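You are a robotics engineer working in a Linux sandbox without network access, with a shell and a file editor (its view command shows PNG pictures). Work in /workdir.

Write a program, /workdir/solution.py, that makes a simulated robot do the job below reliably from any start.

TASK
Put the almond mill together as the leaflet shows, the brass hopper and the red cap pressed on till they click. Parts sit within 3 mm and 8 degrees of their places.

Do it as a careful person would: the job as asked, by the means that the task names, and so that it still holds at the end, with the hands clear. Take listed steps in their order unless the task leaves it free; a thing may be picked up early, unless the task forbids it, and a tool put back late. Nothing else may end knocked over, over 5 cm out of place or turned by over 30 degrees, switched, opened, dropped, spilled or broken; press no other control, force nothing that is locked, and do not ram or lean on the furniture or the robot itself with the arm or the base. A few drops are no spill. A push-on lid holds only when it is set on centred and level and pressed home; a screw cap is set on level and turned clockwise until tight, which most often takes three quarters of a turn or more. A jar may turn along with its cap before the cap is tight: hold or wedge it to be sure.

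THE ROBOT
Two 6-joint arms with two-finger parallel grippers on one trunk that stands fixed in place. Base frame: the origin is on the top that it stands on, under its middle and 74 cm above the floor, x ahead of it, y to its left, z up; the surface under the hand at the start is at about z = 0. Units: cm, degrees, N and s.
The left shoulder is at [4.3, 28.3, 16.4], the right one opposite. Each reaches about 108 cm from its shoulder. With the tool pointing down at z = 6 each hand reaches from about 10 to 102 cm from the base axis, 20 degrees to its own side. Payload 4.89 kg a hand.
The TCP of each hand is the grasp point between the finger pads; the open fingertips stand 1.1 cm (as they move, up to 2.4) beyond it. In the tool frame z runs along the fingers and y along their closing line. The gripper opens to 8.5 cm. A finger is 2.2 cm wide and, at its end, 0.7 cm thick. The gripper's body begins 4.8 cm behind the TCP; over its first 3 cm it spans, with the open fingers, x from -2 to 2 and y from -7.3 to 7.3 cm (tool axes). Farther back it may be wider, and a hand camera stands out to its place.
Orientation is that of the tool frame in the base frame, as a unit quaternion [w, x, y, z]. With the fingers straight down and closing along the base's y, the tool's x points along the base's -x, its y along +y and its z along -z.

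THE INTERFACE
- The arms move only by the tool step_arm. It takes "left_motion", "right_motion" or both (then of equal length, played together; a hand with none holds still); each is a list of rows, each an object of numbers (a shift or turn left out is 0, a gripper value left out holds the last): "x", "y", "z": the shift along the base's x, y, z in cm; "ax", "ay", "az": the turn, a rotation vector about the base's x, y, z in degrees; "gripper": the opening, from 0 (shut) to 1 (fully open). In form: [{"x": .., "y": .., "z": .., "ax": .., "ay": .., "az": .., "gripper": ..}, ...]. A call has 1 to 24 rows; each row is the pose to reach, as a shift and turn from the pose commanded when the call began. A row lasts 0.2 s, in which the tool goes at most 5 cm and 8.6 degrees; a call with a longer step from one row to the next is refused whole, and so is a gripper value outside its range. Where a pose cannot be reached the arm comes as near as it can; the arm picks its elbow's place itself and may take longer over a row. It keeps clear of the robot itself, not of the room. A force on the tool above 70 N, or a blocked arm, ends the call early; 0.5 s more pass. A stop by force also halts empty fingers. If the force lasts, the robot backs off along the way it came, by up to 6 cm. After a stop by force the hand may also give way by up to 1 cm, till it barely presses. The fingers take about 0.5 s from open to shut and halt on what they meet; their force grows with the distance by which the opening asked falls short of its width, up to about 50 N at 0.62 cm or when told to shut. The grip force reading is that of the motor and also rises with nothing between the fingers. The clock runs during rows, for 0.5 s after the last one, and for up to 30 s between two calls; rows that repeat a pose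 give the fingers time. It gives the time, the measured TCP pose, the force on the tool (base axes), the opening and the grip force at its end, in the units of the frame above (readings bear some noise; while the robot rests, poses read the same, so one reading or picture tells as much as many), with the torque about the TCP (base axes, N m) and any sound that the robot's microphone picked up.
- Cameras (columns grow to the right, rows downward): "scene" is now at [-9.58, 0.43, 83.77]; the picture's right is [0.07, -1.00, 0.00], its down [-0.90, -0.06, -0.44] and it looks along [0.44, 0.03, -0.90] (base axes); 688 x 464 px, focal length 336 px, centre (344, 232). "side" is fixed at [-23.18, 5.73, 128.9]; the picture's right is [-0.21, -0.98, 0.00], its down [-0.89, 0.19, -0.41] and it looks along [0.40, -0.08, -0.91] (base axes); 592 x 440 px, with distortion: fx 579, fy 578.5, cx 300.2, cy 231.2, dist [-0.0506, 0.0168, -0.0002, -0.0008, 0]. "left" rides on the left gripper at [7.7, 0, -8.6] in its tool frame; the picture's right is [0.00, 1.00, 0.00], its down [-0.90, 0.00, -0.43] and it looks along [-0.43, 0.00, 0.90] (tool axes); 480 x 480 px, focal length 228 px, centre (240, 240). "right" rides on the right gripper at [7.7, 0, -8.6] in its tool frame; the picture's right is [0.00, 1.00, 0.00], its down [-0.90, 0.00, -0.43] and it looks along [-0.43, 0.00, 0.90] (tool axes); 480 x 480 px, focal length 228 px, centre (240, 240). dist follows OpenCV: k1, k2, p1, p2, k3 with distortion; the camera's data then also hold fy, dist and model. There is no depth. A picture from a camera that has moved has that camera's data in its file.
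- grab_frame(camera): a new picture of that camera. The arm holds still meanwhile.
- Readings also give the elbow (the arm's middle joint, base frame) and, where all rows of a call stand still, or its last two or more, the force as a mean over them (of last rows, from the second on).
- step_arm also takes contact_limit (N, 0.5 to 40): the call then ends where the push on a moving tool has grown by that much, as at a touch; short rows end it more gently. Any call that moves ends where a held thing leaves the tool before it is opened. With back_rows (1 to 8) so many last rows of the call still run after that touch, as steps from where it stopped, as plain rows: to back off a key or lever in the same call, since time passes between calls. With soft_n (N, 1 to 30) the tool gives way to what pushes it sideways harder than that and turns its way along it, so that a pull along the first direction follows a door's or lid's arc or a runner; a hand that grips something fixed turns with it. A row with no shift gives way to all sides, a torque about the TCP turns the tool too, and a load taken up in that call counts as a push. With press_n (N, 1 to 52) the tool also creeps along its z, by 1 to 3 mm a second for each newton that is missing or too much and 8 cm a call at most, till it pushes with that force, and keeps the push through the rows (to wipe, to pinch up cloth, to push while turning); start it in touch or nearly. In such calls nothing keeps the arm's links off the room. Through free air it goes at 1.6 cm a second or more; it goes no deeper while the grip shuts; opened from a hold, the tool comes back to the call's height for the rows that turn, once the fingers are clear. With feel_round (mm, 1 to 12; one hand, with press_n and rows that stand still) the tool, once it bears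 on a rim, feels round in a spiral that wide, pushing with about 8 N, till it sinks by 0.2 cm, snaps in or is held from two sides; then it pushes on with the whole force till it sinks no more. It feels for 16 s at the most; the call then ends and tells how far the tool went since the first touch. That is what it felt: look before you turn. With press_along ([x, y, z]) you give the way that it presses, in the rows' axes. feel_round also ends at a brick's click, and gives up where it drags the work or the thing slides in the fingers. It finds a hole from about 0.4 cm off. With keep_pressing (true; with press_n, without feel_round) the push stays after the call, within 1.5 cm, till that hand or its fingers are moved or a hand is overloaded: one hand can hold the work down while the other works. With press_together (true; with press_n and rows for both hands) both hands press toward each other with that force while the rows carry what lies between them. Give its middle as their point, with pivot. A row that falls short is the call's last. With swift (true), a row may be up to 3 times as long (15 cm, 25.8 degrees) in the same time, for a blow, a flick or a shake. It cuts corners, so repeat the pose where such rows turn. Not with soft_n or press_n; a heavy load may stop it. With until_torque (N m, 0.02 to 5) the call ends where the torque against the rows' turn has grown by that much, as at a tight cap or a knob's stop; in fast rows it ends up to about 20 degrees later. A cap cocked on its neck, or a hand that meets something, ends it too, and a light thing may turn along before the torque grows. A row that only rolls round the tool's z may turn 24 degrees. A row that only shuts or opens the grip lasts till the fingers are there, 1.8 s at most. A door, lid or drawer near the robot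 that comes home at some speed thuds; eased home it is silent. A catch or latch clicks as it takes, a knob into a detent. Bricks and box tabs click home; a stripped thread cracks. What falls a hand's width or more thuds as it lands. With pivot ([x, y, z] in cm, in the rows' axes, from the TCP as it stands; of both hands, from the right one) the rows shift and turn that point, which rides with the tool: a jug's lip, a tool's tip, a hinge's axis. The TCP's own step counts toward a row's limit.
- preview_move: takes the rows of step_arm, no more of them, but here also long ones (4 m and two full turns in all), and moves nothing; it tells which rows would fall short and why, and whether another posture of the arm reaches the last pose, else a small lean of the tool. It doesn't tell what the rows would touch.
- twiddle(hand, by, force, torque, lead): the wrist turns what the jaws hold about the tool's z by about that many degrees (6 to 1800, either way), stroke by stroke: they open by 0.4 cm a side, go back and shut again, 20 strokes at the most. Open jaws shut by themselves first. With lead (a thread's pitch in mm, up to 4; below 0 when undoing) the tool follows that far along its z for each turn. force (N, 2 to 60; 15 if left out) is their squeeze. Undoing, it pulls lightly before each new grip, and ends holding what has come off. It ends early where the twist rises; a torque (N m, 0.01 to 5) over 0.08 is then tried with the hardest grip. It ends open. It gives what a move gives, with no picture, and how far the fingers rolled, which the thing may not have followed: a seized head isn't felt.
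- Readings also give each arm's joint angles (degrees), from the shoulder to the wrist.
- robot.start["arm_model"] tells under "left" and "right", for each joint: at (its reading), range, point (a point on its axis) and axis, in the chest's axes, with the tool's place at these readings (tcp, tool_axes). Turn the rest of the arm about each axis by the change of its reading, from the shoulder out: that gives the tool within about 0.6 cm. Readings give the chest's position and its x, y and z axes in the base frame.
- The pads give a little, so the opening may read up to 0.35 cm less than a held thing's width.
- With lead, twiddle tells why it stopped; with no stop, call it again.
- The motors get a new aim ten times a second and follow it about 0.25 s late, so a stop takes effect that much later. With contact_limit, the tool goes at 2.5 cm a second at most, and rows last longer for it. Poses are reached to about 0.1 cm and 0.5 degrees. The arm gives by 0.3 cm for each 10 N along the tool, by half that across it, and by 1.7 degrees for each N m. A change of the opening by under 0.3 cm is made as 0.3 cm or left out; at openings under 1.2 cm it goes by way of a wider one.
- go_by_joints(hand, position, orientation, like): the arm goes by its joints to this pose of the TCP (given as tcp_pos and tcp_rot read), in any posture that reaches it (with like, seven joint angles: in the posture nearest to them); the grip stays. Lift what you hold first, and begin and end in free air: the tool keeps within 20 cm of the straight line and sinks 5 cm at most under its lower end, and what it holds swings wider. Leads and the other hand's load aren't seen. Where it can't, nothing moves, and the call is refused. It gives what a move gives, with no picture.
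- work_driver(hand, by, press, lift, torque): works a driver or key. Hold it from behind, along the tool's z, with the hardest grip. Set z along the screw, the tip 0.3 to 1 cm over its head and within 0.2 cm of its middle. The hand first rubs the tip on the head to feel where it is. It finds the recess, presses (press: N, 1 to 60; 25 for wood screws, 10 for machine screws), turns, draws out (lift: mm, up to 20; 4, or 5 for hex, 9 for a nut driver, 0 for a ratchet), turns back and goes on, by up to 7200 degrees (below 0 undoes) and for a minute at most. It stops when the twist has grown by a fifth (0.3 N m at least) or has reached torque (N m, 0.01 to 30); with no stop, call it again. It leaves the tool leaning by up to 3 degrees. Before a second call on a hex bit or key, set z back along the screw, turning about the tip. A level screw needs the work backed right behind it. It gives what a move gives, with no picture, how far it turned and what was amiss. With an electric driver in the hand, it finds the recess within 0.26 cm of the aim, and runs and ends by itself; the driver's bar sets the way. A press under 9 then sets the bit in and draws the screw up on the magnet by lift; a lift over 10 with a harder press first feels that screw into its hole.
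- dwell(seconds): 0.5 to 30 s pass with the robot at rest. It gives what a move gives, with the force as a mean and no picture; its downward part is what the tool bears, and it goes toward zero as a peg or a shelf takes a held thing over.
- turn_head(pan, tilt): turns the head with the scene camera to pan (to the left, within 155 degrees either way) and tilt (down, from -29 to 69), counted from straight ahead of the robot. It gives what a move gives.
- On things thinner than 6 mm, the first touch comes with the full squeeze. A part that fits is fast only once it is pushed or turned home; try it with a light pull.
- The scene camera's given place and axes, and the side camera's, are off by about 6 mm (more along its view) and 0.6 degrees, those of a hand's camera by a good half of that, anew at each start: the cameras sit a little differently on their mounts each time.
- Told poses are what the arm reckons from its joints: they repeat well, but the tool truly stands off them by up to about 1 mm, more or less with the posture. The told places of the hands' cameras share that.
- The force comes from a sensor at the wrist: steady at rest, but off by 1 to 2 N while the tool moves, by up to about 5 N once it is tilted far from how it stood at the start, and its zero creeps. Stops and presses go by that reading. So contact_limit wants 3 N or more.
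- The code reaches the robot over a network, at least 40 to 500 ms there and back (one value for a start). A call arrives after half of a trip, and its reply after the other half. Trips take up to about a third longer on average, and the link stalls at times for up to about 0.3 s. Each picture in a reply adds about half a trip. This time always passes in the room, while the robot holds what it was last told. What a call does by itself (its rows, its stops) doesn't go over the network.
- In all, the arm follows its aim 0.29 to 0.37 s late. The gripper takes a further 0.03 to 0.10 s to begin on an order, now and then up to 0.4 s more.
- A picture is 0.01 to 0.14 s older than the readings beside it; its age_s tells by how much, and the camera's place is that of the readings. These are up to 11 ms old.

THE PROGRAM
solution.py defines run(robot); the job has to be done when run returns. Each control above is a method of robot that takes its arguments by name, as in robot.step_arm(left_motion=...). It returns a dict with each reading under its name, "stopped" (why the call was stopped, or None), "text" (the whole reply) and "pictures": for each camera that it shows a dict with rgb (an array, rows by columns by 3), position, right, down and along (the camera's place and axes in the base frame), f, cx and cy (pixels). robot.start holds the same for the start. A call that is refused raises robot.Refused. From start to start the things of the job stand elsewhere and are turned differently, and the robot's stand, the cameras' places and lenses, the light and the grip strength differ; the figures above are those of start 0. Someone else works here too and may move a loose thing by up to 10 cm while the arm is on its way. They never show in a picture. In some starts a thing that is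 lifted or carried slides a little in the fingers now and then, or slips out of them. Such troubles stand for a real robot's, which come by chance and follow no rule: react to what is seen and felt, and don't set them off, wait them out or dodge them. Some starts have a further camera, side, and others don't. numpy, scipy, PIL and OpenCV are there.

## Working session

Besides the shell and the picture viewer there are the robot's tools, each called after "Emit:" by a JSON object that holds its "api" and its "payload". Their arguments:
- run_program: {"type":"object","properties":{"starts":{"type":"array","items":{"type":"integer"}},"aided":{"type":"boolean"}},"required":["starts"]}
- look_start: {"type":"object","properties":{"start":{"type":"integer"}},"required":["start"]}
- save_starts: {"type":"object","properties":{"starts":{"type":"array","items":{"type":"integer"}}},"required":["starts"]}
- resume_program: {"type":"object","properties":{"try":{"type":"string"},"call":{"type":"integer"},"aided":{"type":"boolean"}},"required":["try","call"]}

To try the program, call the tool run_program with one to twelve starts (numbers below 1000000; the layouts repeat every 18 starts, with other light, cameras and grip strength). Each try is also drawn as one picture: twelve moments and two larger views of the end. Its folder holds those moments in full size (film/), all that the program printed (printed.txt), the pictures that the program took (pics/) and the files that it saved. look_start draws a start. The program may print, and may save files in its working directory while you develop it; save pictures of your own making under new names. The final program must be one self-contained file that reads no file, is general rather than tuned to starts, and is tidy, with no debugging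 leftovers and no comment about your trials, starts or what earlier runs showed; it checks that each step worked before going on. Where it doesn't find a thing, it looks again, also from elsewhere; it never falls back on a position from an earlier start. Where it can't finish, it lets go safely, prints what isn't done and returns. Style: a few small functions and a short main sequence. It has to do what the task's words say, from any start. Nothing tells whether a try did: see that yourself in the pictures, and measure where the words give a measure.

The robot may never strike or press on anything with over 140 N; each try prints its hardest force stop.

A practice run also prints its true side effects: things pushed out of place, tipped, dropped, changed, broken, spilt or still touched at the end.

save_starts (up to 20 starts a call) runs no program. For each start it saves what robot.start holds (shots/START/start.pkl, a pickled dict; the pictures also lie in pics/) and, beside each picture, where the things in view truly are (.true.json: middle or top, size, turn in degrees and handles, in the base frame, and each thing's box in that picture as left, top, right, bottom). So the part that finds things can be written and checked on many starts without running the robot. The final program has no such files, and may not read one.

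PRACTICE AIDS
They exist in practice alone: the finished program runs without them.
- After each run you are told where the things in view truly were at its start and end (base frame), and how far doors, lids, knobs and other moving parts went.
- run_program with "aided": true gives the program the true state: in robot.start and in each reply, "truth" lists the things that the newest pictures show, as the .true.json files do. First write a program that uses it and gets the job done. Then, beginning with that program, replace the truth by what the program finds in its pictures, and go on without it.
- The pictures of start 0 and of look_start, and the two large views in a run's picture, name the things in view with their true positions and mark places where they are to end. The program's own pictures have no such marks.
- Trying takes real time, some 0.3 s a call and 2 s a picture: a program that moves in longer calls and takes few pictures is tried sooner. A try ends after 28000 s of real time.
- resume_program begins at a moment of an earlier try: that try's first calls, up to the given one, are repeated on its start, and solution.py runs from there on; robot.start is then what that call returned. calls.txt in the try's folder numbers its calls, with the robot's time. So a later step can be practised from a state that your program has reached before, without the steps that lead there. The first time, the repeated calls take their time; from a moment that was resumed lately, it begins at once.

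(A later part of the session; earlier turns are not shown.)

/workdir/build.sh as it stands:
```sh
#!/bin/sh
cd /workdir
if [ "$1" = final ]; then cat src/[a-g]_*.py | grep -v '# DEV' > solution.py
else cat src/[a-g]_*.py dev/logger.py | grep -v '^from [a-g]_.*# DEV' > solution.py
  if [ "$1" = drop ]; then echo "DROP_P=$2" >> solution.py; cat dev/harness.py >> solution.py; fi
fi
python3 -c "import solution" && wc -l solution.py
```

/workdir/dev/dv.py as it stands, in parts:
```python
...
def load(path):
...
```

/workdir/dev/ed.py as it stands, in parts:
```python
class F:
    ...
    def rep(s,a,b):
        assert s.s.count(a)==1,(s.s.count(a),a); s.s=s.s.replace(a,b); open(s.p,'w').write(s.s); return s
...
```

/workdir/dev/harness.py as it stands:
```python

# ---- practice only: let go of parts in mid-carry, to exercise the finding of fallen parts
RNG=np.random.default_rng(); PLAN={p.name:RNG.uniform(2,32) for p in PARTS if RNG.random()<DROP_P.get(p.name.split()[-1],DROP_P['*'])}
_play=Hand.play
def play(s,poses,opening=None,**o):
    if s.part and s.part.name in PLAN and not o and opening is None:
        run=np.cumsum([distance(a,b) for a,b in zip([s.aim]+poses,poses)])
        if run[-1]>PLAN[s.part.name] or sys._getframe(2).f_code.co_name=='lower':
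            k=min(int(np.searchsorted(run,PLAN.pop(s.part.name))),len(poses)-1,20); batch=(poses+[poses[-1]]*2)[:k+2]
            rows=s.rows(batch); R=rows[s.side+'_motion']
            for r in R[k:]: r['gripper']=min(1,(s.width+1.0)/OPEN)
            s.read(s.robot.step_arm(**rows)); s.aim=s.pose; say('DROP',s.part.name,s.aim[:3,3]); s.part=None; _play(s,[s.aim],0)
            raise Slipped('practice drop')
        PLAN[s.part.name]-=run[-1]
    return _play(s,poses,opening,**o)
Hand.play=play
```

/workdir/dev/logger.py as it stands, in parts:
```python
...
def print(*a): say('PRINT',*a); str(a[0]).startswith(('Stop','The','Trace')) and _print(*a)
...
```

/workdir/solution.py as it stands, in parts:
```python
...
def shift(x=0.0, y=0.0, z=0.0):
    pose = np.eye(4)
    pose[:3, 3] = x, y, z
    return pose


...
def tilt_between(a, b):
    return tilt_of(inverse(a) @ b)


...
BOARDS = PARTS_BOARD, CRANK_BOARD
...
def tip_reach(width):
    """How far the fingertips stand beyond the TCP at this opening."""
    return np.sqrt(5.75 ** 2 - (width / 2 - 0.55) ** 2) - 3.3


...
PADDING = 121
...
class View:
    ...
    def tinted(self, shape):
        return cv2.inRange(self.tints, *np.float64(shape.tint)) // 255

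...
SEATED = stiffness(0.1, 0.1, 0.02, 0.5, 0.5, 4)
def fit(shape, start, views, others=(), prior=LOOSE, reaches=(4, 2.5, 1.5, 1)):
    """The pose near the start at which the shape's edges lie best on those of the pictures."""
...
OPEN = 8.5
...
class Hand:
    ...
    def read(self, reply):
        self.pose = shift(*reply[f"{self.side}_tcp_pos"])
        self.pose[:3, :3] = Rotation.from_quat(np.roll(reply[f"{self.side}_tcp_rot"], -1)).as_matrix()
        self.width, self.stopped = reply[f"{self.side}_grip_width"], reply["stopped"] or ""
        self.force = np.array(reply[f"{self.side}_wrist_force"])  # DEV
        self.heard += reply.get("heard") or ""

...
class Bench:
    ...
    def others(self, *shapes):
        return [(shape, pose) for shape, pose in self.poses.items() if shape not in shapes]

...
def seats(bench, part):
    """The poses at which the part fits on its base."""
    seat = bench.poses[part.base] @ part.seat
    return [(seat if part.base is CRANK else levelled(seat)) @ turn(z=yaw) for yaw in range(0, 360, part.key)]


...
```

```bash
cd /workdir && cat src/f_bench.py
```

```text
from e_hand import *  # DEV


# ---------------------------------------------------------------- the bench

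class Bench:
    """The two hands, where everything was last seen, and which shapes are on the mill."""

    def __init__(self, robot):
        self.hands = [Hand(robot, side) for side in ("right", "left")]
        self.hand = self.hands[0]
        self.poses, self.hints, self.walls = {}, {}, np.array([64, 59])
        self.mill, self.may_lie = [FOOT], {CAP, GRIP}

    def others(self, *shapes):
        return [(shape, pose) for shape, pose in self.poses.items() if shape not in shapes]

    def heard(self, sound):
        return sum(hand.heard.count(sound) for hand in self.hands)

    def clicks(self):
        """How many parts have snapped home and not popped off again."""
        return self.heard("snap") + self.heard("click") - self.heard("pop")

    def tilts(self, shape):
        """The range of tilts at which the shape may be found; the ring is the same either way up."""
        return 0, 24 if shape not in self.may_lie else 90 if shape is RING else 180

    def gaps(self, centres, radii=0.0, ignored=()):
        """How far each ball is from the walls, the table and anything on it."""
        gaps = np.minimum(centres[:, 2], (self.walls - centres[:, :2]).min(1))
        for shape, pose in self.others(*ignored):
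            local = apply(inverse(pose), centres)
            near = np.maximum(local - shape.high, shape.low - local).max(1) < radii + 2.6
            if near.any():
                gaps[near] = np.minimum(gaps[near], -shape.depth(local[near]))
        return gaps - radii

    def gap(self, centres, radii=0.0, ignored=()):
        return self.gaps(centres, radii, ignored).min()

    def room(self, tool, width, ignored=()):
        """How far the working arm keeps from the bench's things and from the resting hand."""
        if self.hand.cramp(tool).any():
            return -1
        centres, radii = self.hand.balls(tool, width)
        high = centres[:, 2] + radii > self.hand.rest[2, 3] - 5
        beside = self.hand.sign * (centres[:, 1] + self.hand.rest[1, 3]) - radii - 9
        return beside[high].min(initial=self.gap(centres, radii, ignored))

    def bears(self, shape, pose):
        """Whether the shape could stay at this pose: sunk into nothing, and held up on all sides or on the mill."""
        points, body = apply(pose, shape.points), apply(pose, shape.body)
        props = (points - apply(pose, shape.centre))[self.gaps(points, 0, [shape]) < 0.6, :2]
        propped = (props @ Solid.NORMALS.T).max(0, initial=-9).min() > -0.5
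        on_mill = pose[2, 3] > 5 and np.linalg.norm((pose - self.poses[FOOT])[:2, 3]) < 2
        return self.gap(body, 0, [shape]) > -0.45 and (on_mill or propped)

    def is_flat(self, outline, height, ignored=()):
        """Whether there is nothing but a flat top at this height under the outline's points."""
        probes = np.c_[outline[:, :2], np.full(len(outline), height + 0.5)]
        return np.abs(self.gaps(probes, 0.5, ignored)).max() < 0.15

    def rested(self, shape, pose, fall=0.5):
        """The pose moved up or down to where the shape rests on something."""
        points = apply(pose, shape.points)
        touching = min(0, self.gap(points + 0.5 * UP, ignored=[shape])) - 0.01
        drops = (drop for drop in np.arange(-0.5, fall, 0.03) if self.gap(points - drop * UP, 0, [shape]) < touching)
        return raised(pose, 0.025 - next(drops, 0.025))

    def use(self, hand):
        """Work with this hand from now on, the other one resting."""
        if hand is not self.hand:
            self.travel(self.hand.rest)
            self.hand = hand

    def travel(self, goal, opening=None):
        """Up, across at the lowest height that is clear, and down."""
        hand = self.hand

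        def clear(tool):
            load = self.gap(apply(tool @ hand.hold, hand.part.shape.points)) if hand.part else np.inf
            return min(load, *(self.room(tool, width) for width in {hand.width, opening or hand.width})) > 1.8

        for height in np.arange(min(hand.aim[2, 3], goal[2, 3], 40), 42, 1.5):
            start, end = (raised(pose, max(0, height - pose[2, 3])) for pose in (hand.aim, goal))
            if all(map(clear, tool_steps(start, end, 1.5, 8))):
                break
        if distance(hand.aim, start) > 0.1:
            hand.move(start)
        hand.move(end, opening)
        if distance(end, goal) > 0.1:
            hand.move(goal, stride=1.4)


# ---------------------------------------------------------------- finding things

SURVEY = (42, 34), (30, 36), (30, 14), (42, 12)
WIDER_SURVEY = (53, 16), (53, 40), (26, 42), (22, 6)
CUBE_ROLLS = (0, 0), (90, 0), (-90, 0), (0, 90), (0, -90), (180, 0)
MILL_SPOTS = (1.6, 0), (-1.6, 0), (4.3, 4.3), (4.3, -4.3), (-4.3, -4.3), (-4.3, 4.3)
BENCH_SPOTS = list(itertools.product(range(11, 60, 6), range(-51, 52, 6)))


def survey(bench, hand, stops=SURVEY):
    """Pictures of this hand's half of the bench from above."""
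    bench.use(hand)
    views = []
    for x, y in stops:
        bench.travel(tool_pose([x, y * hand.sign, 30]), OPEN)
        views.append(hand.view())
    return views


def top_of(shape, pose):
    return np.r_[apply(pose, shape.middle)[:2], apply(pose, shape.points)[:, 2].max()]


def look_from(bench, point, stands):
    """Pictures taken with the tool at each stand about the point, or as near to it as there is room."""
    hand, views = bench.hand, []
    for stand in stands:
        tool = shift(*point) @ stand
        tool[:2, 3] = np.minimum(tool[:2, 3], bench.walls - [10, 16])
        tool[:3, 3] += hand.cramp(raised(tool, -8))
        while bench.room(tool, OPEN) < 2.5 and tool[2, 3] < 36:
            tool = raised(tool, 1.5)
        bench.travel(tool, OPEN)
        views.append(hand.view())
    return views


def look_at(bench, shape, pose, swing=0):
    """Two close pictures of the shape, from either side; for the second the hand swings round it."""
    top, height = top_of(shape, pose), 5 + 0.6 * np.linalg.norm(np.ptp(apply(pose, shape.points)[:, :2], axis=0))
    aside = 5.5 if bench.hand.aim[1, 3] > top[1] else -5.5
    return look_from(bench, top, [tool_pose([7.5, aside, height]), turn(z=swing) @ tool_pose([2, -aside, height])])


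def find_fixture(bench, shape, views, rotations, xs, ys):
    rough = search(shape, views, [], rotations, list(itertools.product(xs, ys)), 2, 4, [0])
    bench.poses[shape] = best_fit(shape, rough[:8], views, prior=stiffness(2, 2, 0.01, 0.02, 0.02, 5))


def set_up(bench):
    """Calibrate both cameras on the foot and the boards, and find the leaflet, the walls behind it and the parts."""
    overview, yaws = [], np.array([turn(z=yaw) for yaw in range(-30, 31, 3)])
    for hand in bench.hands:
        hand.move(tool_pose([*hand.pose[:2, 3], 34]))
        hand.move(hand.rest)
    for hand, board in zip(bench.hands, (CRANK_BOARD, PARTS_BOARD)):
        views = survey(bench, hand)
        overview += views
        find_fixture(bench, board, views, yaws, range(18, 47, 4), hand.sign * np.arange(6, 43, 4))
        find_fixture(bench, FOOT, views, orientations(FOOT, (0, 0)), range(16, 53, 4), range(-24, 25, 4))
        views += look_at(bench, FOOT, bench.poses[FOOT], -75 * hand.sign)
        bench.poses.update(calibrate(hand, views, {shape: bench.poses[shape] for shape in (FOOT, board)}))
        note("fixtures", bench, views)  # DEV
    find_fixture(bench, LEAFLET, overview, yaws @ turn(y=-60), range(44, 73, 4), range(-24, 25, 4))
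    bench.walls = np.maximum(bench.poses[LEAFLET][:2, 3] + [13.5, 68], [0, 59])
    bench.poses[SPINDLE] = bench.poses[PARTS_BOARD] @ shift(6, -5.5, 1.2)
    take_stock(bench, overview)
    for part in reversed(PARTS):
        if part.shape not in bench.poses:
            with contextlib.suppress(Lost):
                locate(bench, part.shape)


def likely_poses(bench, shape, views):
    """The three places on the bench at which the survey pictures best show the shape."""
    others, reaches = bench.others(), (2.5, 1.5, 1)
    rough = search(shape, views, others, resting(shape, orientations(shape, bench.tilts(shape), 130)), BENCH_SPOTS)
    fits = [fit(shape, pose, views, others, LOOSE, reaches) for pose in rough[:10]]
    fits += [fit(shape, bench.rested(shape, shape.toppled(pose), 3), views, others, LEVEL) for pose in rough[:5]]
    fits.sort(key=lambda pose: -support(shape, pose, views, others)
              - 0.1 * shows(shape, pose, views, others) - 0.15 * bench.bears(shape, pose))
    middles = [pose @ shift(*shape.middle) for pose in fits]
    return [pose for index, pose in enumerate(fits)
            if all(distance(middles[index], better) > 3 for better in middles[:index])][:3]


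def take_stock(bench, views):
    """Check the loose parts against survey pictures and search these for the missing ones."""
    loose = [shape for shape in (HOPPER, LID, HOUSING, RING, GRIP, CAP, SPINDLE, CRANK, CUP) if shape not in bench.mill]
    for shape in set(loose) & set(bench.poses):
        pose, others = bench.poses[shape], bench.others(shape)
        seeing = [view for view in views if view.sees(apply(pose, shape.body), others).mean() > 0.8]
        pose = fit(shape, pose, seeing, others, LEVEL, (2.5, 1.5, 1))
        if len(seeing) > 1 and clarity(shape, pose, seeing, others) < 0.85:
            del bench.poses[shape]
    for shape in loose:
        if shape not in bench.poses:
            hints = bench.hints[shape] = likely_poses(bench, shape, views)
            if shows(shape, hints[0], views, bench.others()) and bench.bears(shape, hints[0]):
                bench.poses[shape] = hints.pop(0)
    note("stock", bench, views)  # DEV


def settle(bench, shape, pose, views):
    """Refit the pose so that the shape rests on what is under it, as far as the pictures agree."""
    others, fine = bench.others(shape), (1.5, 1)
    free = fit(shape, pose, views, others, reaches=fine)
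    leaning = fit(shape, bench.rested(shape, pose), views, others, stiffness(1, 1, 0.03, 9, 9, 10), fine)
    upright = levelled(pose @ shift(*shape.centre)) @ shift(*-shape.centre)
    starts = [bench.rested(shape, start) for start in [shape.toppled(pose)] + [upright] * int(tilt_of(pose) < 45)]
    stable = best_fit(shape, starts, views, others, STANDING, (2.5, *fine))
    for_free, for_leaning, for_stable = (evidence(shape, pose, views, others) for pose in (free, leaning, stable))
    points = apply(stable, shape.points)
    if for_stable > for_free * (0.7 if bench.is_flat(points, points[:, 2].min(), [shape]) else 1):
        return stable
    if tilt_between(stable, leaning) < 2 + 200 / shape.size ** 2 and for_stable > max(0.92 * for_leaning, 0.8 * for_free):
        return stable
    return leaning if for_leaning > 0.8 * for_free else free


def recognise(bench, shape, guess, views):
    """The shape's pose near the guess, or None if the close pictures don't show it there."""
    others, low = bench.others(shape), apply(guess, shape.points)[:, 2].min()
    fits, (_, steepest) = [fit(shape, guess, views, others, LEVEL, (2.5, 1.5, 1))], bench.tilts(shape)
    for tilts in [(0, 24)] + [(36, steepest)] * (steepest > 24):
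        rough = search(shape, views, [], orientations(shape, tilts), [apply(guess, shape.middle)[:2]],
                       2.5, 2, np.arange(max(low - 2, 0), max(low, 0) + 2, 0.4))
        fits += [fit(shape, pose, views, others) for pose in rough + [guess]]
    pose = max(fits, key=lambda pose: evidence(shape, pose, views, others) * (1.08 if tilt_of(pose) < 30 else 1))
    if shows(shape, pose, views, others) and bench.bears(shape, pose):
        return settle(bench, shape, pose, views)
    note("not recognised", bench, views, shape, pose)  # DEV
    return None


def guesses(bench, shape):
    """Places where the shape may be; as they run out, the bench is surveyed anew, then the mill, then more widely."""
    for stops in ((), SURVEY, WIDER_SURVEY):
        for hand in sorted(bench.hands, key=lambda hand: hand is not bench.hand):
            if stops:
                bench.may_lie.add(shape)
                take_stock(bench, survey(bench, hand, stops))
            if shape in bench.poses:
                yield bench.poses[shape]
                del bench.poses[shape]
            yield from bench.hints.pop(shape, [])
        if stops is SURVEY:
            for x, y in MILL_SPOTS:
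                yield bench.rested(shape, bench.poses[FOOT] @ shift(x, y, 20), 20)


def probe_cup(bench, views):
    """The clear cup looks much the same on any side, so dip the fingertips into its top to tell how it lies."""
    hand, others, middle = bench.hand, bench.others(CUP), bench.poses[CUP] @ shift(*CUP.middle)
    upright, *fallen = sorted((middle @ turn(*roll) @ shift(*-CUP.middle) for roll in CUBE_ROLLS), key=tilt_of)
    tool = tool_pose(apply(upright, CUP.high * UP) + tip_reach(0) * UP, wrap(yaw_of(upright), 90))
    bench.travel(raised(tool, 2), 0)
    hollow = hand.feel(raised(tool, -0.8), stride=0.2)
    hand.move(raised(tool, 3), stride=1)
    bench.poses[CUP] = settle(bench, CUP, best_fit(CUP, [upright] if hollow else fallen, views, others), views)


def locate(bench, shape):
    """Find the shape, with the hand on its side of the mill. Gives the close pictures."""
    for guess in guesses(bench, shape):
        if bench.hand.sign * (guess[1, 3] - bench.poses[FOOT][1, 3]) < -5:
            bench.use(bench.hands[bench.hand is bench.hands[0]])
        views = look_at(bench, shape, guess)
        pose = recognise(bench, shape, guess, views)
        if pose is not None:
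            bench.poses[shape], bench.hints[shape] = pose, []
            if shape is CUP and CUP in bench.may_lie:
                probe_cup(bench, views)
            pose = bench.poses[shape]  # DEV
            note("located", bench, views, shape, pose)  # DEV
            return views
    raise Lost("it is nowhere to be seen")


def track_mill(bench, views):
    """Bring the mill's pose up to date as a whole."""
    foot, loose = bench.poses[FOOT], bench.others(*bench.mill)
    whole = Group([(shape, inverse(foot) @ bench.poses[shape]) for shape in bench.mill])
    moved = fit(whole, foot, views, loose, stiffness(0.5, 0.5, 0.1, 0.02, 0.02, 3))
    if support(whole, moved, views, loose) < 0.35:
        spots = [foot[:2, 3] + offset for offset in itertools.product(range(-12, 13, 4), repeat=2)]
        rough = search(FOOT, views, [], orientations(FOOT, (0, 0)), spots, 2, 4, [0])[:8]
        turned = [pose @ turn(z=90 * round((yaw_of(foot) - yaw_of(pose)) / 90)) for pose in rough]
        moved = best_fit(whole, turned + [foot], views, loose, LEVEL)
        note("mill searched", bench, views, FOOT, moved)  # DEV
    bench.whole = support(whole, moved, views, loose)  # DEV
    if support(whole, moved, views, loose) < 0.3:
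        raise Trouble("the mill does not show")
    for shape, pose in whole.members:
        bench.poses[shape] = moved @ pose


def measure_spindle(bench):
    """Find from very near where the spindle's top stands and how its square is turned."""
    top = top_of(SPINDLE, bench.poses[SPINDLE])
    views = look_from(bench, top, [tool_pose([7.5, aside, -3]) for aside in (-3, 3)])
    track_mill(bench, views)
    starts = [bench.poses[SPINDLE] @ turn(z=yaw) for yaw in range(-45, 45, 15)]
    found = best_fit(SPINDLE_TOP, starts, views, bench.others(SPINDLE), LEVEL)
    bench.poses[SPINDLE] = raised(found, starts[0][2, 3] - found[2, 3])
    note("spindle", bench, views, SPINDLE, bench.poses[SPINDLE])  # DEV


def track_held(hand):
    """Bring the held part's pose up to date, in case it slid down in the fingers. Gives the view past it."""
    shape, view = hand.part.shape, hand.view()
    views, firm, options = [view.in_tool_frame()], stiffness(0.15, 0.15, 0.03, 0.7, 0.25 * shape.size, 3), []
    for slide in np.arange(0, min(3, shape.high[2]), 0.15):
        start = shift(*-slide * view.tool[2, :3]) @ hand.hold
        hold = fit(shape, start, views, prior=firm)
        options.append((support(shape, hold, views) - 0.5 * abs((hold - start)[0, 3]) - 0.07 * (slide > 0), hold))
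    before = hand.hold  # DEV
    hand.hold = max(options, key=lambda option: option[0])[1]
    note("held", hand, views, shape, hand.hold, before, options)  # DEV
    if clarity(shape, hand.hold, views) < 0.7:
        raise Trouble("it has turned in the fingers")
    return view.past(shape, hand.hold)
```

```bash
cd /workdir && cat src/g_job.py; cat dev/logger.py
```

```text
from f_bench import *  # DEV


# ---------------------------------------------------------------- picking up and setting down

def backed_off(tool, length):
    """The tool drawn upward, along its pads."""
    return shift(*length * unit(UP - tool[2, 1] * tool[:3, 1])) @ tool


def clear_of(tool, shape, pose):
    return backed_off(tool, max(3, top_of(shape, pose)[2] - tool[2, 3] + 4.5))


def grasps(hand, part, pose):
    """Handles, openings and tool poses that would grip the part, the most like a grip on its top first."""
    found = []
    for handle in part.handles:
        for side, lean in itertools.product(range(0, 360, handle.step), range(-170, 181, 10)):
            tool = pose @ handle.pose @ tool_pose([0, 0, 0], side + 90, lean)
            cost = hand.strain(tool) + tilt_between(pose, tool @ FINGERS_DOWN) / 8 + 4 * (handle is not part.handles[0])
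            if cost < np.inf:
                for bite, aside, spare in itertools.product(handle.bites, (0, -0.35, 0.35), (2.4, 1.4, 0.7)):
                    found.append((cost + 0.5 * handle.bites.index(bite) + abs(aside) + 1 / spare, handle,
                                  min(handle.width + spare, OPEN), tool @ shift(aside, 0, bite - tip_reach(handle.width))))
    return [grasp[1:] for grasp in sorted(found, key=lambda grasp: grasp[0])]


def choose_grasp(bench, part):
    """The best grasp with room for the hand; failing that, one at which a finger may have to edge the part aside."""
    out_of_reach, options = set(), grasps(bench.hand, part, bench.poses[part.shape])
    for least, (handle, opening, tool) in itertools.product((0.08, -0.3), options):
        axes = tool[:3, :3].tobytes()
        if (axes not in out_of_reach and bench.room(tool, handle.width + 0.4) > least
                and all(bench.room(backed_off(tool, length), opening + 0.3) > least for length in range(5))
                and all(bench.room(raised(backed_off(tool, 4), rise), opening) > 0.1 for rise in range(2, 19, 2))):
            if bench.hand.reaches(backed_off(tool, 5), backed_off(tool, -0.5)):
                return handle, opening, tool
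            out_of_reach.add(axes)
    raise Trouble("there is no room to grip it")


def pick(bench, part, views):
    """Grip the part and lift it clear. True if it can be put on the mill as it is held."""
    hand, shape = bench.hand, part.shape
    handle, opening, tool = choose_grasp(bench, part)
    grasp = inverse(bench.poses[shape]) @ tool
    bench.travel(clear_of(tool, shape, bench.poses[shape]), opening)
    view, others = hand.view(), bench.others(shape)
    pose = fit(shape, bench.poses[shape], views + [view], others, SEATED, (1.5, 1))
    note("pregrasp", bench, [view], shape, pose, grasp, opening, part.handles.index(handle))  # DEV
    if view.sees(apply(pose, shape.body), others).mean() > 0.3 and clarity(shape, pose, [view], others) < 0.7:
        raise Trouble("it is no longer there")
    if not hand.feel(pose @ grasp, 6, 0.5) and distance(hand.aim, pose @ grasp) > 0.3:
        raise Trouble("the fingers met something")
    hand.grip(0)
    note("gripped", hand)  # DEV
    if not -0.45 < hand.width - handle.width < 0.3:
        hand.grip(max(opening, hand.width + 0.7))
        raise Trouble("the fingers did not close on it")
    hand.part, hand.hold = part, inverse(hand.aim) @ pose
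    del bench.poses[shape]
    hand.move(raised(hand.aim, 3), stride=1)
    return handle is part.handles[0] and tilt_of(grasp @ FINGERS_DOWN) < (56 if shape is SPINDLE else 25)


def free_spots(bench):
    """Flat spots of the table or a board with room round them, the best first."""
    patch = np.array(list(itertools.product(np.arange(-3.5, 3.6, 0.5), repeat=2)))
    things = np.vstack([apply(pose, shape.points) for shape, pose in bench.others(*BOARDS)])
    spots = np.array(list(itertools.product(range(22, 47, 2), bench.hand.sign * np.arange(0, 39, 2), (0, 1))))

    def cost(spot):
        spread = np.linalg.norm((things - spot)[:, :2], axis=1).min()
        cramp = np.linalg.norm(bench.hand.cramp(tool_pose(spot - 25 * UP)))
        return np.linalg.norm(spot - bench.hand.aim[:3, 3]) / 10 - min(spread, 9) + cramp

    return sorted((spot for spot in spots if bench.is_flat(patch + spot[:2], spot[2])), key=cost)[:20]


def set_down_poses(bench):
    """Tool poses that would set the held part on a free spot, those that leave it most nearly upright first."""
    hand, shape, options, spots = bench.hand, bench.hand.part.shape, [], free_spots(bench)
    for pitch in range(-55, 56, 5):
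        released = tool_pose([0, 0, 0], 0, pitch) @ hand.hold
        fallen = shape.toppled(released)
        for yaw in range(-90, 91, 30):
            tool = tool_pose([0, 0, 0], yaw, pitch)
            outward = (turn(z=yaw) @ fallen)[:2, 2] @ [0.5, 0.5 * hand.sign]
            cost = tilt_of(fallen) / 8 + tilt_between(released, fallen) / 10 + hand.strain(tool) - outward
            options.append((cost, tool))
    for _, tool in sorted(options, key=lambda option: option[0]):
        points = apply(tool @ hand.hold, shape.points)
        goals = (shift(*spot - np.r_[points.mean(0)[:2], points[:, 2].min()]) @ tool for spot in spots)
        roomy = (goal for goal in goals if bench.gap(apply(goal @ hand.hold, shape.points) + UP) > 0.9
                 and all(bench.room(raised(goal, rise), hand.width + 1.5) > 0 for rise in (0.4, 2, 4, 7, 10, 13)))
        yield from itertools.islice(roomy, 2)


def put_down(bench):
    hand = bench.hand
    goal = next((goal for goal in set_down_poses(bench) if hand.reaches(raised(goal, 5), goal)), None)
    if goal is None:
        raise Trouble("there is no room to set it down")
    bench.travel(raised(goal, 3))
    hand.feel(raised(goal, -0.2), stride=0.2)
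    note(f"put down at {hand.aim[:3, 3]} tool tilt {tilt_of(goal @ FINGERS_DOWN):.0f} part {tilt_of(goal @ hand.hold):.0f}", hand)  # DEV
    let_go(bench)


def let_go(bench):
    """Open the fingers a little and draw them up, clear of the part."""
    hand, shape = bench.hand, bench.hand.part.shape
    bench.poses[shape], hand.part = hand.aim @ hand.hold, None
    hand.play([hand.aim] * 2, hand.width + 1.2)
    hand.move(clear_of(hand.aim, shape, bench.poses[shape]), stride=1.2)


def get_clear(bench):
    """Free the hand of what it holds and draw it back from what it is near."""
    hand = bench.hand
    if hand.part or bench.room(hand.aim, hand.width) < 1:
        hand.move(backed_off(hand.aim, 4), stride=1)
    if hand.part:
        put_down(bench)


# ---------------------------------------------------------------- putting together

SPIRAL = [0.055 * index ** 0.5 * np.array([np.cos(2.4 * index), np.sin(2.4 * index)]) for index in range(24)]


def seats(bench, part):
    """The poses at which the part fits on its base."""
    seat = bench.poses[part.base] @ part.seat
    return [(seat if part.base is CRANK else levelled(seat)) @ turn(z=yaw) for yaw in range(0, 360, part.key)]


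def is_seated(bench, part, views):
    """Whether the pictures show the part in its seat as well as anywhere else; if so, that is its pose from now on."""
    shape, found = part.shape, bench.poses[part.shape]
    if distance(found, seats(bench, part)[0]) > 1.5:
        return False
    track_mill(bench, views)
    seat = min(seats(bench, part), key=lambda pose: abs(step_between(pose, found)[5])) @ turn(y=part.sag)
    others = bench.others(shape)
    for start in (seat, nudged(found, step_between(found, seat) * [1, 1, 1, 0, 0, 0]), found):
        home = fit(shape, start, views, others, SEATED, (2.5, 1.5, 1))
        miss = step_between(seat, home)
        note("seated?", part, miss, f"{evidence(shape, home, views, others):.0f}/{evidence(shape, found, views, others):.0f}", step_between(seat, found))  # DEV
        if (evidence(shape, home, views, others) > 0.88 * evidence(shape, found, views, others)
                and np.linalg.norm(miss[:3]) < 0.35 and np.linalg.norm(miss[3:5]) < 8):
            bench.poses[shape] = home
            return True
    return False


def choose_seat(bench):
    """Which of the held part's seats the hand serves best; the crank is kept from overhanging the loose parts."""
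    hand, part, options = bench.hand, bench.hand.part, []
    for index, seat in enumerate(seats(bench, part)):
        tool, far_end = seat @ inverse(hand.hold), apply(seat, 2 * part.shape.middle)[:2]
        crowding = sum(max(0, 14 - np.linalg.norm(far_end - pose[:2, 3])) for _, pose in bench.others(*bench.mill, *BOARDS))
        options.append((hand.strain(tool) + crowding / 3 + far_end[1] / 10, index, tool))
    for cost, index, tool in sorted(options):
        if (cost < np.inf and all(bench.room(raised(tool, rise), hand.width + 1.2) > 0.05 for rise in (0.3, 3, 6, 9))
                and hand.reaches(raised(tool, 8), tool)):
            return index
    raise Trouble("the hand cannot reach its seat as it is held")


def at_seat(bench, index, rise=0.0, aside=(0, 0)):
    """The tool pose that puts the held part on its seat, or this much off it."""
    seat = seats(bench, bench.hand.part)[index]
    return shift(*aside, rise) @ seat @ inverse(bench.hand.hold)


def line_up(bench, index):
    """Carry the held part over its seat, measuring both on the way and there."""
    hand, part, views = bench.hand, bench.hand.part, []
    rise = max(top_of(shape, bench.poses[shape])[2] for shape in bench.mill) + 2.5 - seats(bench, part)[index][2, 3]
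    for back in (6, 0):
        bench.travel(at_seat(bench, index, rise, -back * unit(at_seat(bench, index)[:2, 0])))
        views.append(track_held(hand))
        track_mill(bench, views)
    if part.base is not SPINDLE:
        bench.poses[part.base] = fit(part.base, bench.poses[part.base], views, bench.others(part.base), SEATED, (2.5, 1.5, 1))
    note(f"tracked {bench.whole:.2f}", bench, views, part.base, bench.poses[part.base])  # DEV


def lower(bench, index):
    """Lower the held part into its seat; where it snags, try again a little to the side."""
    hand, part = bench.hand, bench.hand.part
    depth = 0.15 if part.base is CRANK else -0.2
    hand.feel(at_seat(bench, index, part.entry + 0.4), 5, 0.5)
    for aside in SPIRAL:
        goal = at_seat(bench, index, depth, aside)
        hand.move(raised(goal, hand.aim[2, 3] - goal[2, 3]))
        hand.feel(goal)
        note(f"lowered {aside} short {hand.aim[2, 3] - at_seat(bench, index)[2, 3]:.2f}", hand)  # DEV
        if hand.aim[2, 3] < at_seat(bench, index, part.guided)[2, 3]:
            return
        hand.move(raised(hand.aim, 0.4))
        track_held(hand)
    raise Trouble("it does not go in")


def square_crank(bench, index):
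    """Turn the seated crank, and the spindle with it, square to the foot."""
    hand, hub = bench.hand, bench.hand.aim @ bench.hand.hold
    angle = wrap(yaw_of(bench.poses[FOOT]) - yaw_of(seats(bench, hand.part)[index]), 90)
    hand.move(hub @ turn(z=angle) @ inverse(hand.hold))
    bench.poses[SPINDLE] = bench.poses[SPINDLE] @ turn(z=angle)


def put_on(bench):
    part, index = bench.hand.part, choose_seat(bench)
    line_up(bench, index)
    lower(bench, index)
    if part.shape is CRANK:
        square_crank(bench, index)
    let_go(bench)
    bench.poses[part.shape] = seats(bench, part)[index] @ turn(y=part.sag)
    bench.may_lie.discard(part.shape)


def press(bench, shape):
    """Push the seated shape down with the fingertips, harder and harder, until something clicks."""
    hand, before, opening = bench.hand, bench.clicks(), PRESS_OPENINGS[shape]
    tips = top_of(shape, bench.poses[shape]) + (tip_reach(opening) + 1.2) * UP
    tool = max((tool_pose(tips, yaw) for yaw in range(-90, 91, 15)),
               key=lambda tool: min(bench.room(raised(tool, -0.5), opening), 0.6) - hand.strain(tool) / 10)
    bench.travel(tool, opening)
    if not hand.feel(raised(tool, -2.6), stride=0.2):
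        for force in (20, 32, 42, 52):
            hand.play([hand.aim] * 8, press_n=force)
            note(f"pressed {force} {hand.aim[2, 3] - tips[2] + 1.2:.2f}", hand)  # DEV
            if bench.clicks() > before:
                break
    hand.move(raised(tool, 2), stride=0.6)


def clicks_missing(bench, part):
    return len(CLICKING & {part.shape, *bench.mill}) - bench.clicks()


def press_home(bench, part):
    """Press on what has yet to click, or has popped off again. True if every click that is due has been heard."""
    built = {part.shape, *bench.mill}
    for shape in (CAP, LID if LID in built else HOPPER):
        if shape in built and clicks_missing(bench, part) > 0:
            press(bench, shape)
    return clicks_missing(bench, part) <= 0


def advance(bench, part):
    """Look at the part and take the next step that it needs. True once it needs none."""
    get_clear(bench)
    if part.shape in CLICKING and clicks_missing(bench, part) <= 0:
        bench.poses[part.shape] = seats(bench, part)[0]
        return True
    views = locate(bench, part.shape)
    if is_seated(bench, part, views):
        return press_home(bench, part)
    if part.base is SPINDLE and distance(bench.poses[part.shape], seats(bench, part)[0]) > 3:
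        measure_spindle(bench)
    if pick(bench, part, views):
        put_on(bench)
    else:
        put_down(bench)
    return False


def assemble(bench, part):
    """Work on the part until it is seen in its seat."""
    bumps = 0
    for _ in range(14):
        try:
            if advance(bench, part):
                bench.mill.append(part.shape)
                return
        except Trouble as trouble:
            print(f"{part.name}: {trouble}")
            bumps += isinstance(trouble, Bumped)
            if isinstance(trouble, Lost) or bumps > 1:
                break
            if isinstance(trouble, Slipped):
                bench.poses[part.shape] = bench.rested(part.shape, bench.hand.aim @ bench.hand.hold, 40)
                bench.may_lie.add(part.shape)
    raise Trouble(f"the {part.name} could not be put on")


def withdraw(bench):
    """Set down whatever is held and take the hand away from the work."""
    for _ in range(3):
        try:
            get_clear(bench)
            bench.travel(bench.hand.rest)
            return
        except Trouble as trouble:
            print(f"while withdrawing: {trouble}")


def run(robot):
    bench = Bench(robot)
    try:
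        set_up(bench)
        for part in PARTS:
            assemble(bench, part)
        print("The mill is put together.")
    except Trouble as trouble:
        print(f"Stopped: {trouble}. Not done:", ", ".join(part.name for part in PARTS if part.shape not in bench.mill))
    withdraw(bench)

# ---- practice logging
import pickle, time, sys, traceback
np.set_printoptions(precision=2,suppress=True,linewidth=200)
LOG=[]; NOTES=[]; LINES=[]; TRUTH={}; SPY=[]
NAMES={FOOT:'mill foot',PARTS_BOARD:'mill parts board',CRANK_BOARD:'crank board',LEAFLET:'mill leaflet',**{p.shape:p.name for p in PARTS}}
_print=print
def say(*a): LINES.append(f'[{SPY[0].n} {SPY[0].last["clock"]:.0f}s] '+' '.join(map(str,a)))
def print(*a): say('PRINT',*a); str(a[0]).startswith(('Stop','The','Trace')) and _print(*a)
class Spy:
    def __init__(s,robot):
        s._r=robot; s.start=robot.start; s.Refused=robot.Refused; s.last=robot.start; s.n=0; s.t0=time.time(); s.busy=0
        LOG.append(dict(tag='start',start=robot.start)); SPY.append(s); TRUTH.update({t['name']:t for t in robot.start.get('truth') or []})
    def __getattr__(s,name):
        f=getattr(s._r,name)
        def call(**k):
            t=time.time(); r=f(**k); s.n+=1; s.busy+=time.time()-t
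            if name=='grab_frame':
                r.get('heard') and say('EVENT picture',r['heard']); c=k['camera']; fr=sys._getframe(3)
                LOG.append(dict(tag=fr.f_code.co_name,side=c,pic=dict(r['pictures'][c]),w=s.last.get(c+'_grip_width'),truth=r.get('truth'),call=s.n))
                TRUTH.update({t['name']:t for t in r.get('truth') or []})
            elif name=='preview_move':
                if 'short' in r['text']: say('preview',r['text'][:150])
            elif 'clock' in r:
                s.last=r
                extra={a:b for a,b in r.items() if a not in s.start and not a.startswith(('stop','rows')) and 'joints allow' not in a and 'mean force' not in a}; sd='left' if 'left_motion' in k else 'right'; extra['at']=r[sd+'_tcp_pos']
                if any('sound' in a or 'hear' in a for a in extra) or 'click' in r['text'] or 'thud' in r['text'] or (r['stopped'] and 'as was asked' not in r['stopped']): say('EVENT',(r['stopped'] or '')[:70],str(extra)[:200])
            return r
        return call
_view=Hand.view
def view(s): v=_view(s); v.i=len(LOG)-1; return v
Hand.view=view
def err(shape,pose):
    t=TRUTH.get(NAMES[shape]); m=apply(pose,shape.middle)
    if not t: return f'at {m} tilt {tilt_of(pose):.0f} yaw {yaw_of(pose):.0f}'
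    return f'at {m.round(1)} err {m-t["centre"]} tilt {tilt_of(pose):.0f}/{t["tilt"]}'+(f' dyaw {wrap(yaw_of(pose)-t["yaw"],shape.period):.0f}' if shape.period else '')
def note(what,a,*r):
    if what=='fixtures':
        say(what,a.hand.side,step_between(a.hand.told_mount,a.hand.mount),[f'{support(s,p,r[0]):.2f}' for s,p in a.poses.items()],err(FOOT,a.poses[FOOT]))
        NOTES.append((what,[v.i for v in r[0]],{NAMES[s]:p for s,p in a.poses.items()},None))
    elif what=='stock':
        say(what,'walls',a.walls,f'{support(LEAFLET,a.poses[LEAFLET],r[0]):.2f}',*[f'{p.name.split()[-1]} '+('MISSING' if p.shape not in a.poses else f'{support(p.shape,a.poses[p.shape],r[0],a.others(p.shape)):.2f}'+(' WRONG' if p.name in TRUTH and np.linalg.norm(apply(a.poses[p.shape],p.shape.middle)-TRUTH[p.name]['centre'])>1 else '')) for p in PARTS if p.shape not in a.mill])
        NOTES.append((what,[v.i for v in r[0]],{NAMES[s]:p for s,p in a.poses.items()},None))
    elif what=='held':
        V,sh,p,b,op=r
        say(what,NAMES[sh],f'v{V[0].i} sup {support(sh,p,V):.2f} sc {op[0][0]:.2f}/{max(o[0] for o in op[1:]):.2f} change',step_between(b,p),err(sh,a.aim@p).split(']',1)[1])
        NOTES.append((what,[v.i for v in V],{NAMES[sh]:p},NAMES[sh],b))
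    elif isinstance(a,Bench):
        V,sh,p=r[:3]
        say(what,NAMES[sh],f'v{V[-1].i} sup {support(sh,p,V,a.others(sh)):.2f}',err(sh,p),*([f'lean {tilt_of(r[3]@FINGERS_DOWN):.0f} yaw {yaw_of(a.hand.aim@FINGERS_DOWN):.0f} tcp',r[3][:3,3],f'open {r[4]:.1f} handle {r[5]}'] if r[3:] else []))
        NOTES.append((what,[v.i for v in V],{**{NAMES[s]:q for s,q in a.poses.items()},NAMES[sh]:p},NAMES[sh]))
    elif isinstance(a,Hand): say(what,f'w {a.width} F',a.force,'touch' if a.stopped else '')
    else: say(what,getattr(a,'name',a),*r)
    if isinstance(a,Bench): LOG[0]['mounts']={h.side:h.mount for h in a.hands}
_run=run
def run(robot):
    robot=Spy(robot)
    try: _run(robot)
    except Exception: print(traceback.format_exc()[-900:])
    finally:
        for l in LOG[1:]: l['pic']['rgb']=cv2.imencode('.png',np.ascontiguousarray(l['pic']['rgb']))[1].tobytes()
        LOG[0]['notes']=NOTES; pickle.dump(LOG,open('log.pkl','wb')); say(f'real {time.time()-robot.t0:.0f} in calls {robot.busy:.0f}'); open('notes.txt','w').write('\n'.join(LINES)+'\n')
```

```bash
cd /workdir && cat py; cat > dev/bd.py <<'E'
import pickle,sys,glob,numpy as np
for d in sorted(glob.glob('runs/'+sys.argv[1]+'*')):
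    try: L=pickle.load(open(d+'/log.pkl','rb'))
    except Exception as e: continue
    last={}
    for l in L[1:]:
        for t in l.get('truth') or []:
            if t['name'] in ('mill parts board','crank board','mill foot','mill leaflet'):
                c=np.array(t['centre']); 
                if t['name'] in last and np.linalg.norm(c-last[t['name']][0])>0.25:
                    print(d,t['name'],'calls',last[t['name']][1],l['call'],l['tag'],last[t['name']][0],c,t['yaw'])
                last[t['name']]=(c,l['call'])
E
./py bd.py 01
```

```text
#!/bin/sh
cd /workdir/dev; OMP_NUM_THREADS=1 OPENBLAS_NUM_THREADS=1 exec python3 -u "$@"
```

```bash
cd /workdir && sed -i "s#'runs/'#'../runs/'#" dev/bd.py && ./py bd.py 01
```

```text
../runs/012_start10 mill leaflet calls 73 80 look_at [61.8  1.  13.3] [62.3  0.9 13.3] -90.0
../runs/014_start11 crank board calls 406 420 look_from [ 32.2 -18.    1. ] [ 29.6 -17.8   1. ] -81.0
../runs/014_start2 crank board calls 298 318 look_from [ 32.  -21.5   1. ] [ 30.6 -21.2   1. ] -89.0
../runs/016_start16 mill parts board calls 155 161 track_held [32.  28.5  1.2] [32.1 28.2  1.2] -90.0
../runs/017_start11 crank board calls 370 377 look_from [ 32.2 -18.    1. ] [ 32.5 -17.4   1. ] -82.0
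../runs/017_start16 mill leaflet calls 186 194 look_from [56.9  7.  13.3] [57.4  7.  13.3] -87.0
../runs/018_start1 mill leaflet calls 71 75 look_from [62.5  6.1 13.3] [62.8  6.1 13.3] -92.0
../runs/019_start12 mill parts board calls 197 206 look_from [35.6 21.1  1.2] [35.7 17.6  1.2] -85.0
../runs/019_start12 mill leaflet calls 237 245 look_from [61.4 -5.9 13.3] [61.7 -5.9 13.3] -90.0
../runs/019_start7 mill leaflet calls 162 167 look_from [55.5 -8.6 13.3] [55.8 -8.6 13.3] -90.0
```

```bash
cd /workdir && cp -r src src_v3 && ./build.sh final && (python3 -m pyflakes solution.py; awk 'length>120{print FILENAME": "FNR": "length}' src/*.py; grep -n 'note(\|DEV\|truth\|pickle' solution.py; python3 - <<'E'
import ast,re,collections
src=open('solution.py').read()
t=ast.parse(src)
names=set()
for n in ast.walk(t):
    if isinstance(n,(ast.FunctionDef,ast.ClassDef)): names.add(n.name)
    if isinstance(n,ast.Name) and isinstance(n.ctx,ast.Store): names.add(n.id)
    if isinstance(n,ast.Attribute) and isinstance(n.ctx,ast.Store): names.add(n.attr)
    if isinstance(n,ast.arg): names.add(n.arg)
for n in sorted(names):
    if len(re.findall(r'\b'+n+r'\b',src))<2: print('unused',n)
print([m.start() for m in re.finditer(r'\n\n\n\n',src)])
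E
)
```

```text
1390 solution.py
src/c_vision.py: 128: 124
src/f_bench.py: 211: 122
src/g_job.py: 25: 123
src/g_job.py: 107: 137
src/g_job.py: 150: 160
src/g_job.py: 163: 124
src/g_job.py: 187: 126
[]
python3.13: No module named pyflakes
```

```bash
cd /workdir && ls && diff -r src src_v3 && echo same && awk 'length>120 && !/# DEV/{print FILENAME": "FNR": "$0}' src/*.py && cat dev/ed.py
```

```text
build.sh
dev
pics
py
runs
shots
solution.py
src
src_v1
src_v2
src_v3
start0
tab.py
same
src/c_vision.py: 128:         return [np.pad(layers * unexplained, [(0,), (PADDING,), (PADDING,)]) for layers in (maps, self.tinted(shape)[None])]
src/f_bench.py: 211:     if tilt_between(stable, leaning) < 2 + 200 / shape.size ** 2 and for_stable > max(0.92 * for_leaning, 0.8 * for_free):
src/g_job.py: 25:                                   min(handle.width + spare, OPEN), tool @ shift(aside, 0, bite - tip_reach(handle.width))))
src/g_job.py: 163:         crowding = sum(max(0, 14 - np.linalg.norm(far_end - pose[:2, 3])) for _, pose in bench.others(*bench.mill, *BOARDS))
src/g_job.py: 187:         bench.poses[part.base] = fit(part.base, bench.poses[part.base], views, bench.others(part.base), SEATED, (2.5, 1.5, 1))
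class F:
    def __init__(s,n):
        import glob
        s.p=n if '/' in n else glob.glob(f'/workdir/src/{n}_*.py')[0]; s.s=open(s.p).read()
    def rep(s,a,b):
        assert s.s.count(a)==1,(s.s.count(a),a); s.s=s.s.replace(a,b); open(s.p,'w').write(s.s); return s
    def span(s,a,b,new):
        assert s.s.count(a)==1,(s.s.count(a),a)
        i=s.s.index(a); j=s.s.index(b,i+1) if b else len(s.s); s.s=s.s[:i]+new+s.s[j:]; open(s.p,'w').write(s.s); return s
```

```bash
cd /workdir && cat > dev/tidy1.py <<'E'
from ed import F
F('c').rep('''        return [np.pad(layers * unexplained, [(0,), (PADDING,), (PADDING,)]) for layers in (maps, self.tinted(shape)[None])]
''','''        margins = [(0,), (PADDING,), (PADDING,)]
        return [np.pad(layers * unexplained, margins) for layers in (maps, self.tinted(shape)[None])]
''')
F('f').rep('''    if tilt_between(stable, leaning) < 2 + 200 / shape.size ** 2 and for_stable > max(0.92 * for_leaning, 0.8 * for_free):
''','''    alike = tilt_between(stable, leaning) < 2 + 200 / shape.size ** 2
    if alike and for_stable > max(0.92 * for_leaning, 0.8 * for_free):
''')
F('g').rep('''                    found.append((cost + 0.5 * handle.bites.index(bite) + abs(aside) + 1 / spare, handle,
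                                  min(handle.width + spare, OPEN), tool @ shift(aside, 0, bite - tip_reach(handle.width))))
''','''                    penalty = 0.5 * handle.bites.index(bite) + abs(aside) + 1 / spare
                    found.append((cost + penalty, handle, min(handle.width + spare, OPEN),
                                  tool @ shift(aside, 0, bite - tip_reach(handle.width))))
''').rep('''    hand, part, options = bench.hand, bench.hand.part, []
    for index, seat in enumerate(seats(bench, part)):
''','''    hand, part, loose, options = bench.hand, bench.hand.part, bench.others(*bench.mill, *BOARDS), []
    for index, seat in enumerate(seats(bench, part)):
''').rep('''pose[:2, 3])) for _, pose in bench.others(*bench.mill, *BOARDS))''','''pose[:2, 3])) for _, pose in loose)''').rep('''        bench.poses[part.base] = fit(part.base, bench.poses[part.base], views, bench.others(part.base), SEATED, (2.5, 1.5, 1))
''','''        others = bench.others(part.base)
        bench.poses[part.base] = fit(part.base, bench.poses[part.base], views, others, SEATED, (2.5, 1.5, 1))
''')
E
./py tidy1.py && ./build.sh final && awk 'length>120' solution.py; grep -n 'note(\|DEV\|truth\|pickle\|DROP\|open(' solution.py
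python3 - <<'E'
import ast,builtins,symtable
src=open('solution.py').read()
import solution
def walk(t):
    for s in t.get_symbols():
        if s.is_global() and s.is_referenced() and not hasattr(solution,s.get_name()) and not hasattr(builtins,s.get_name()): print('undefined',s.get_name(),t.get_name())
    for c in t.get_children(): walk(c)
walk(symtable.symtable(src,'s','exec'))
print('checked')
E
md5sum solution.py
```

```text
1394 solution.py
undefined index top
checked
944dc2fc8bfc34155793a4dc709c3b84  solution.py
```

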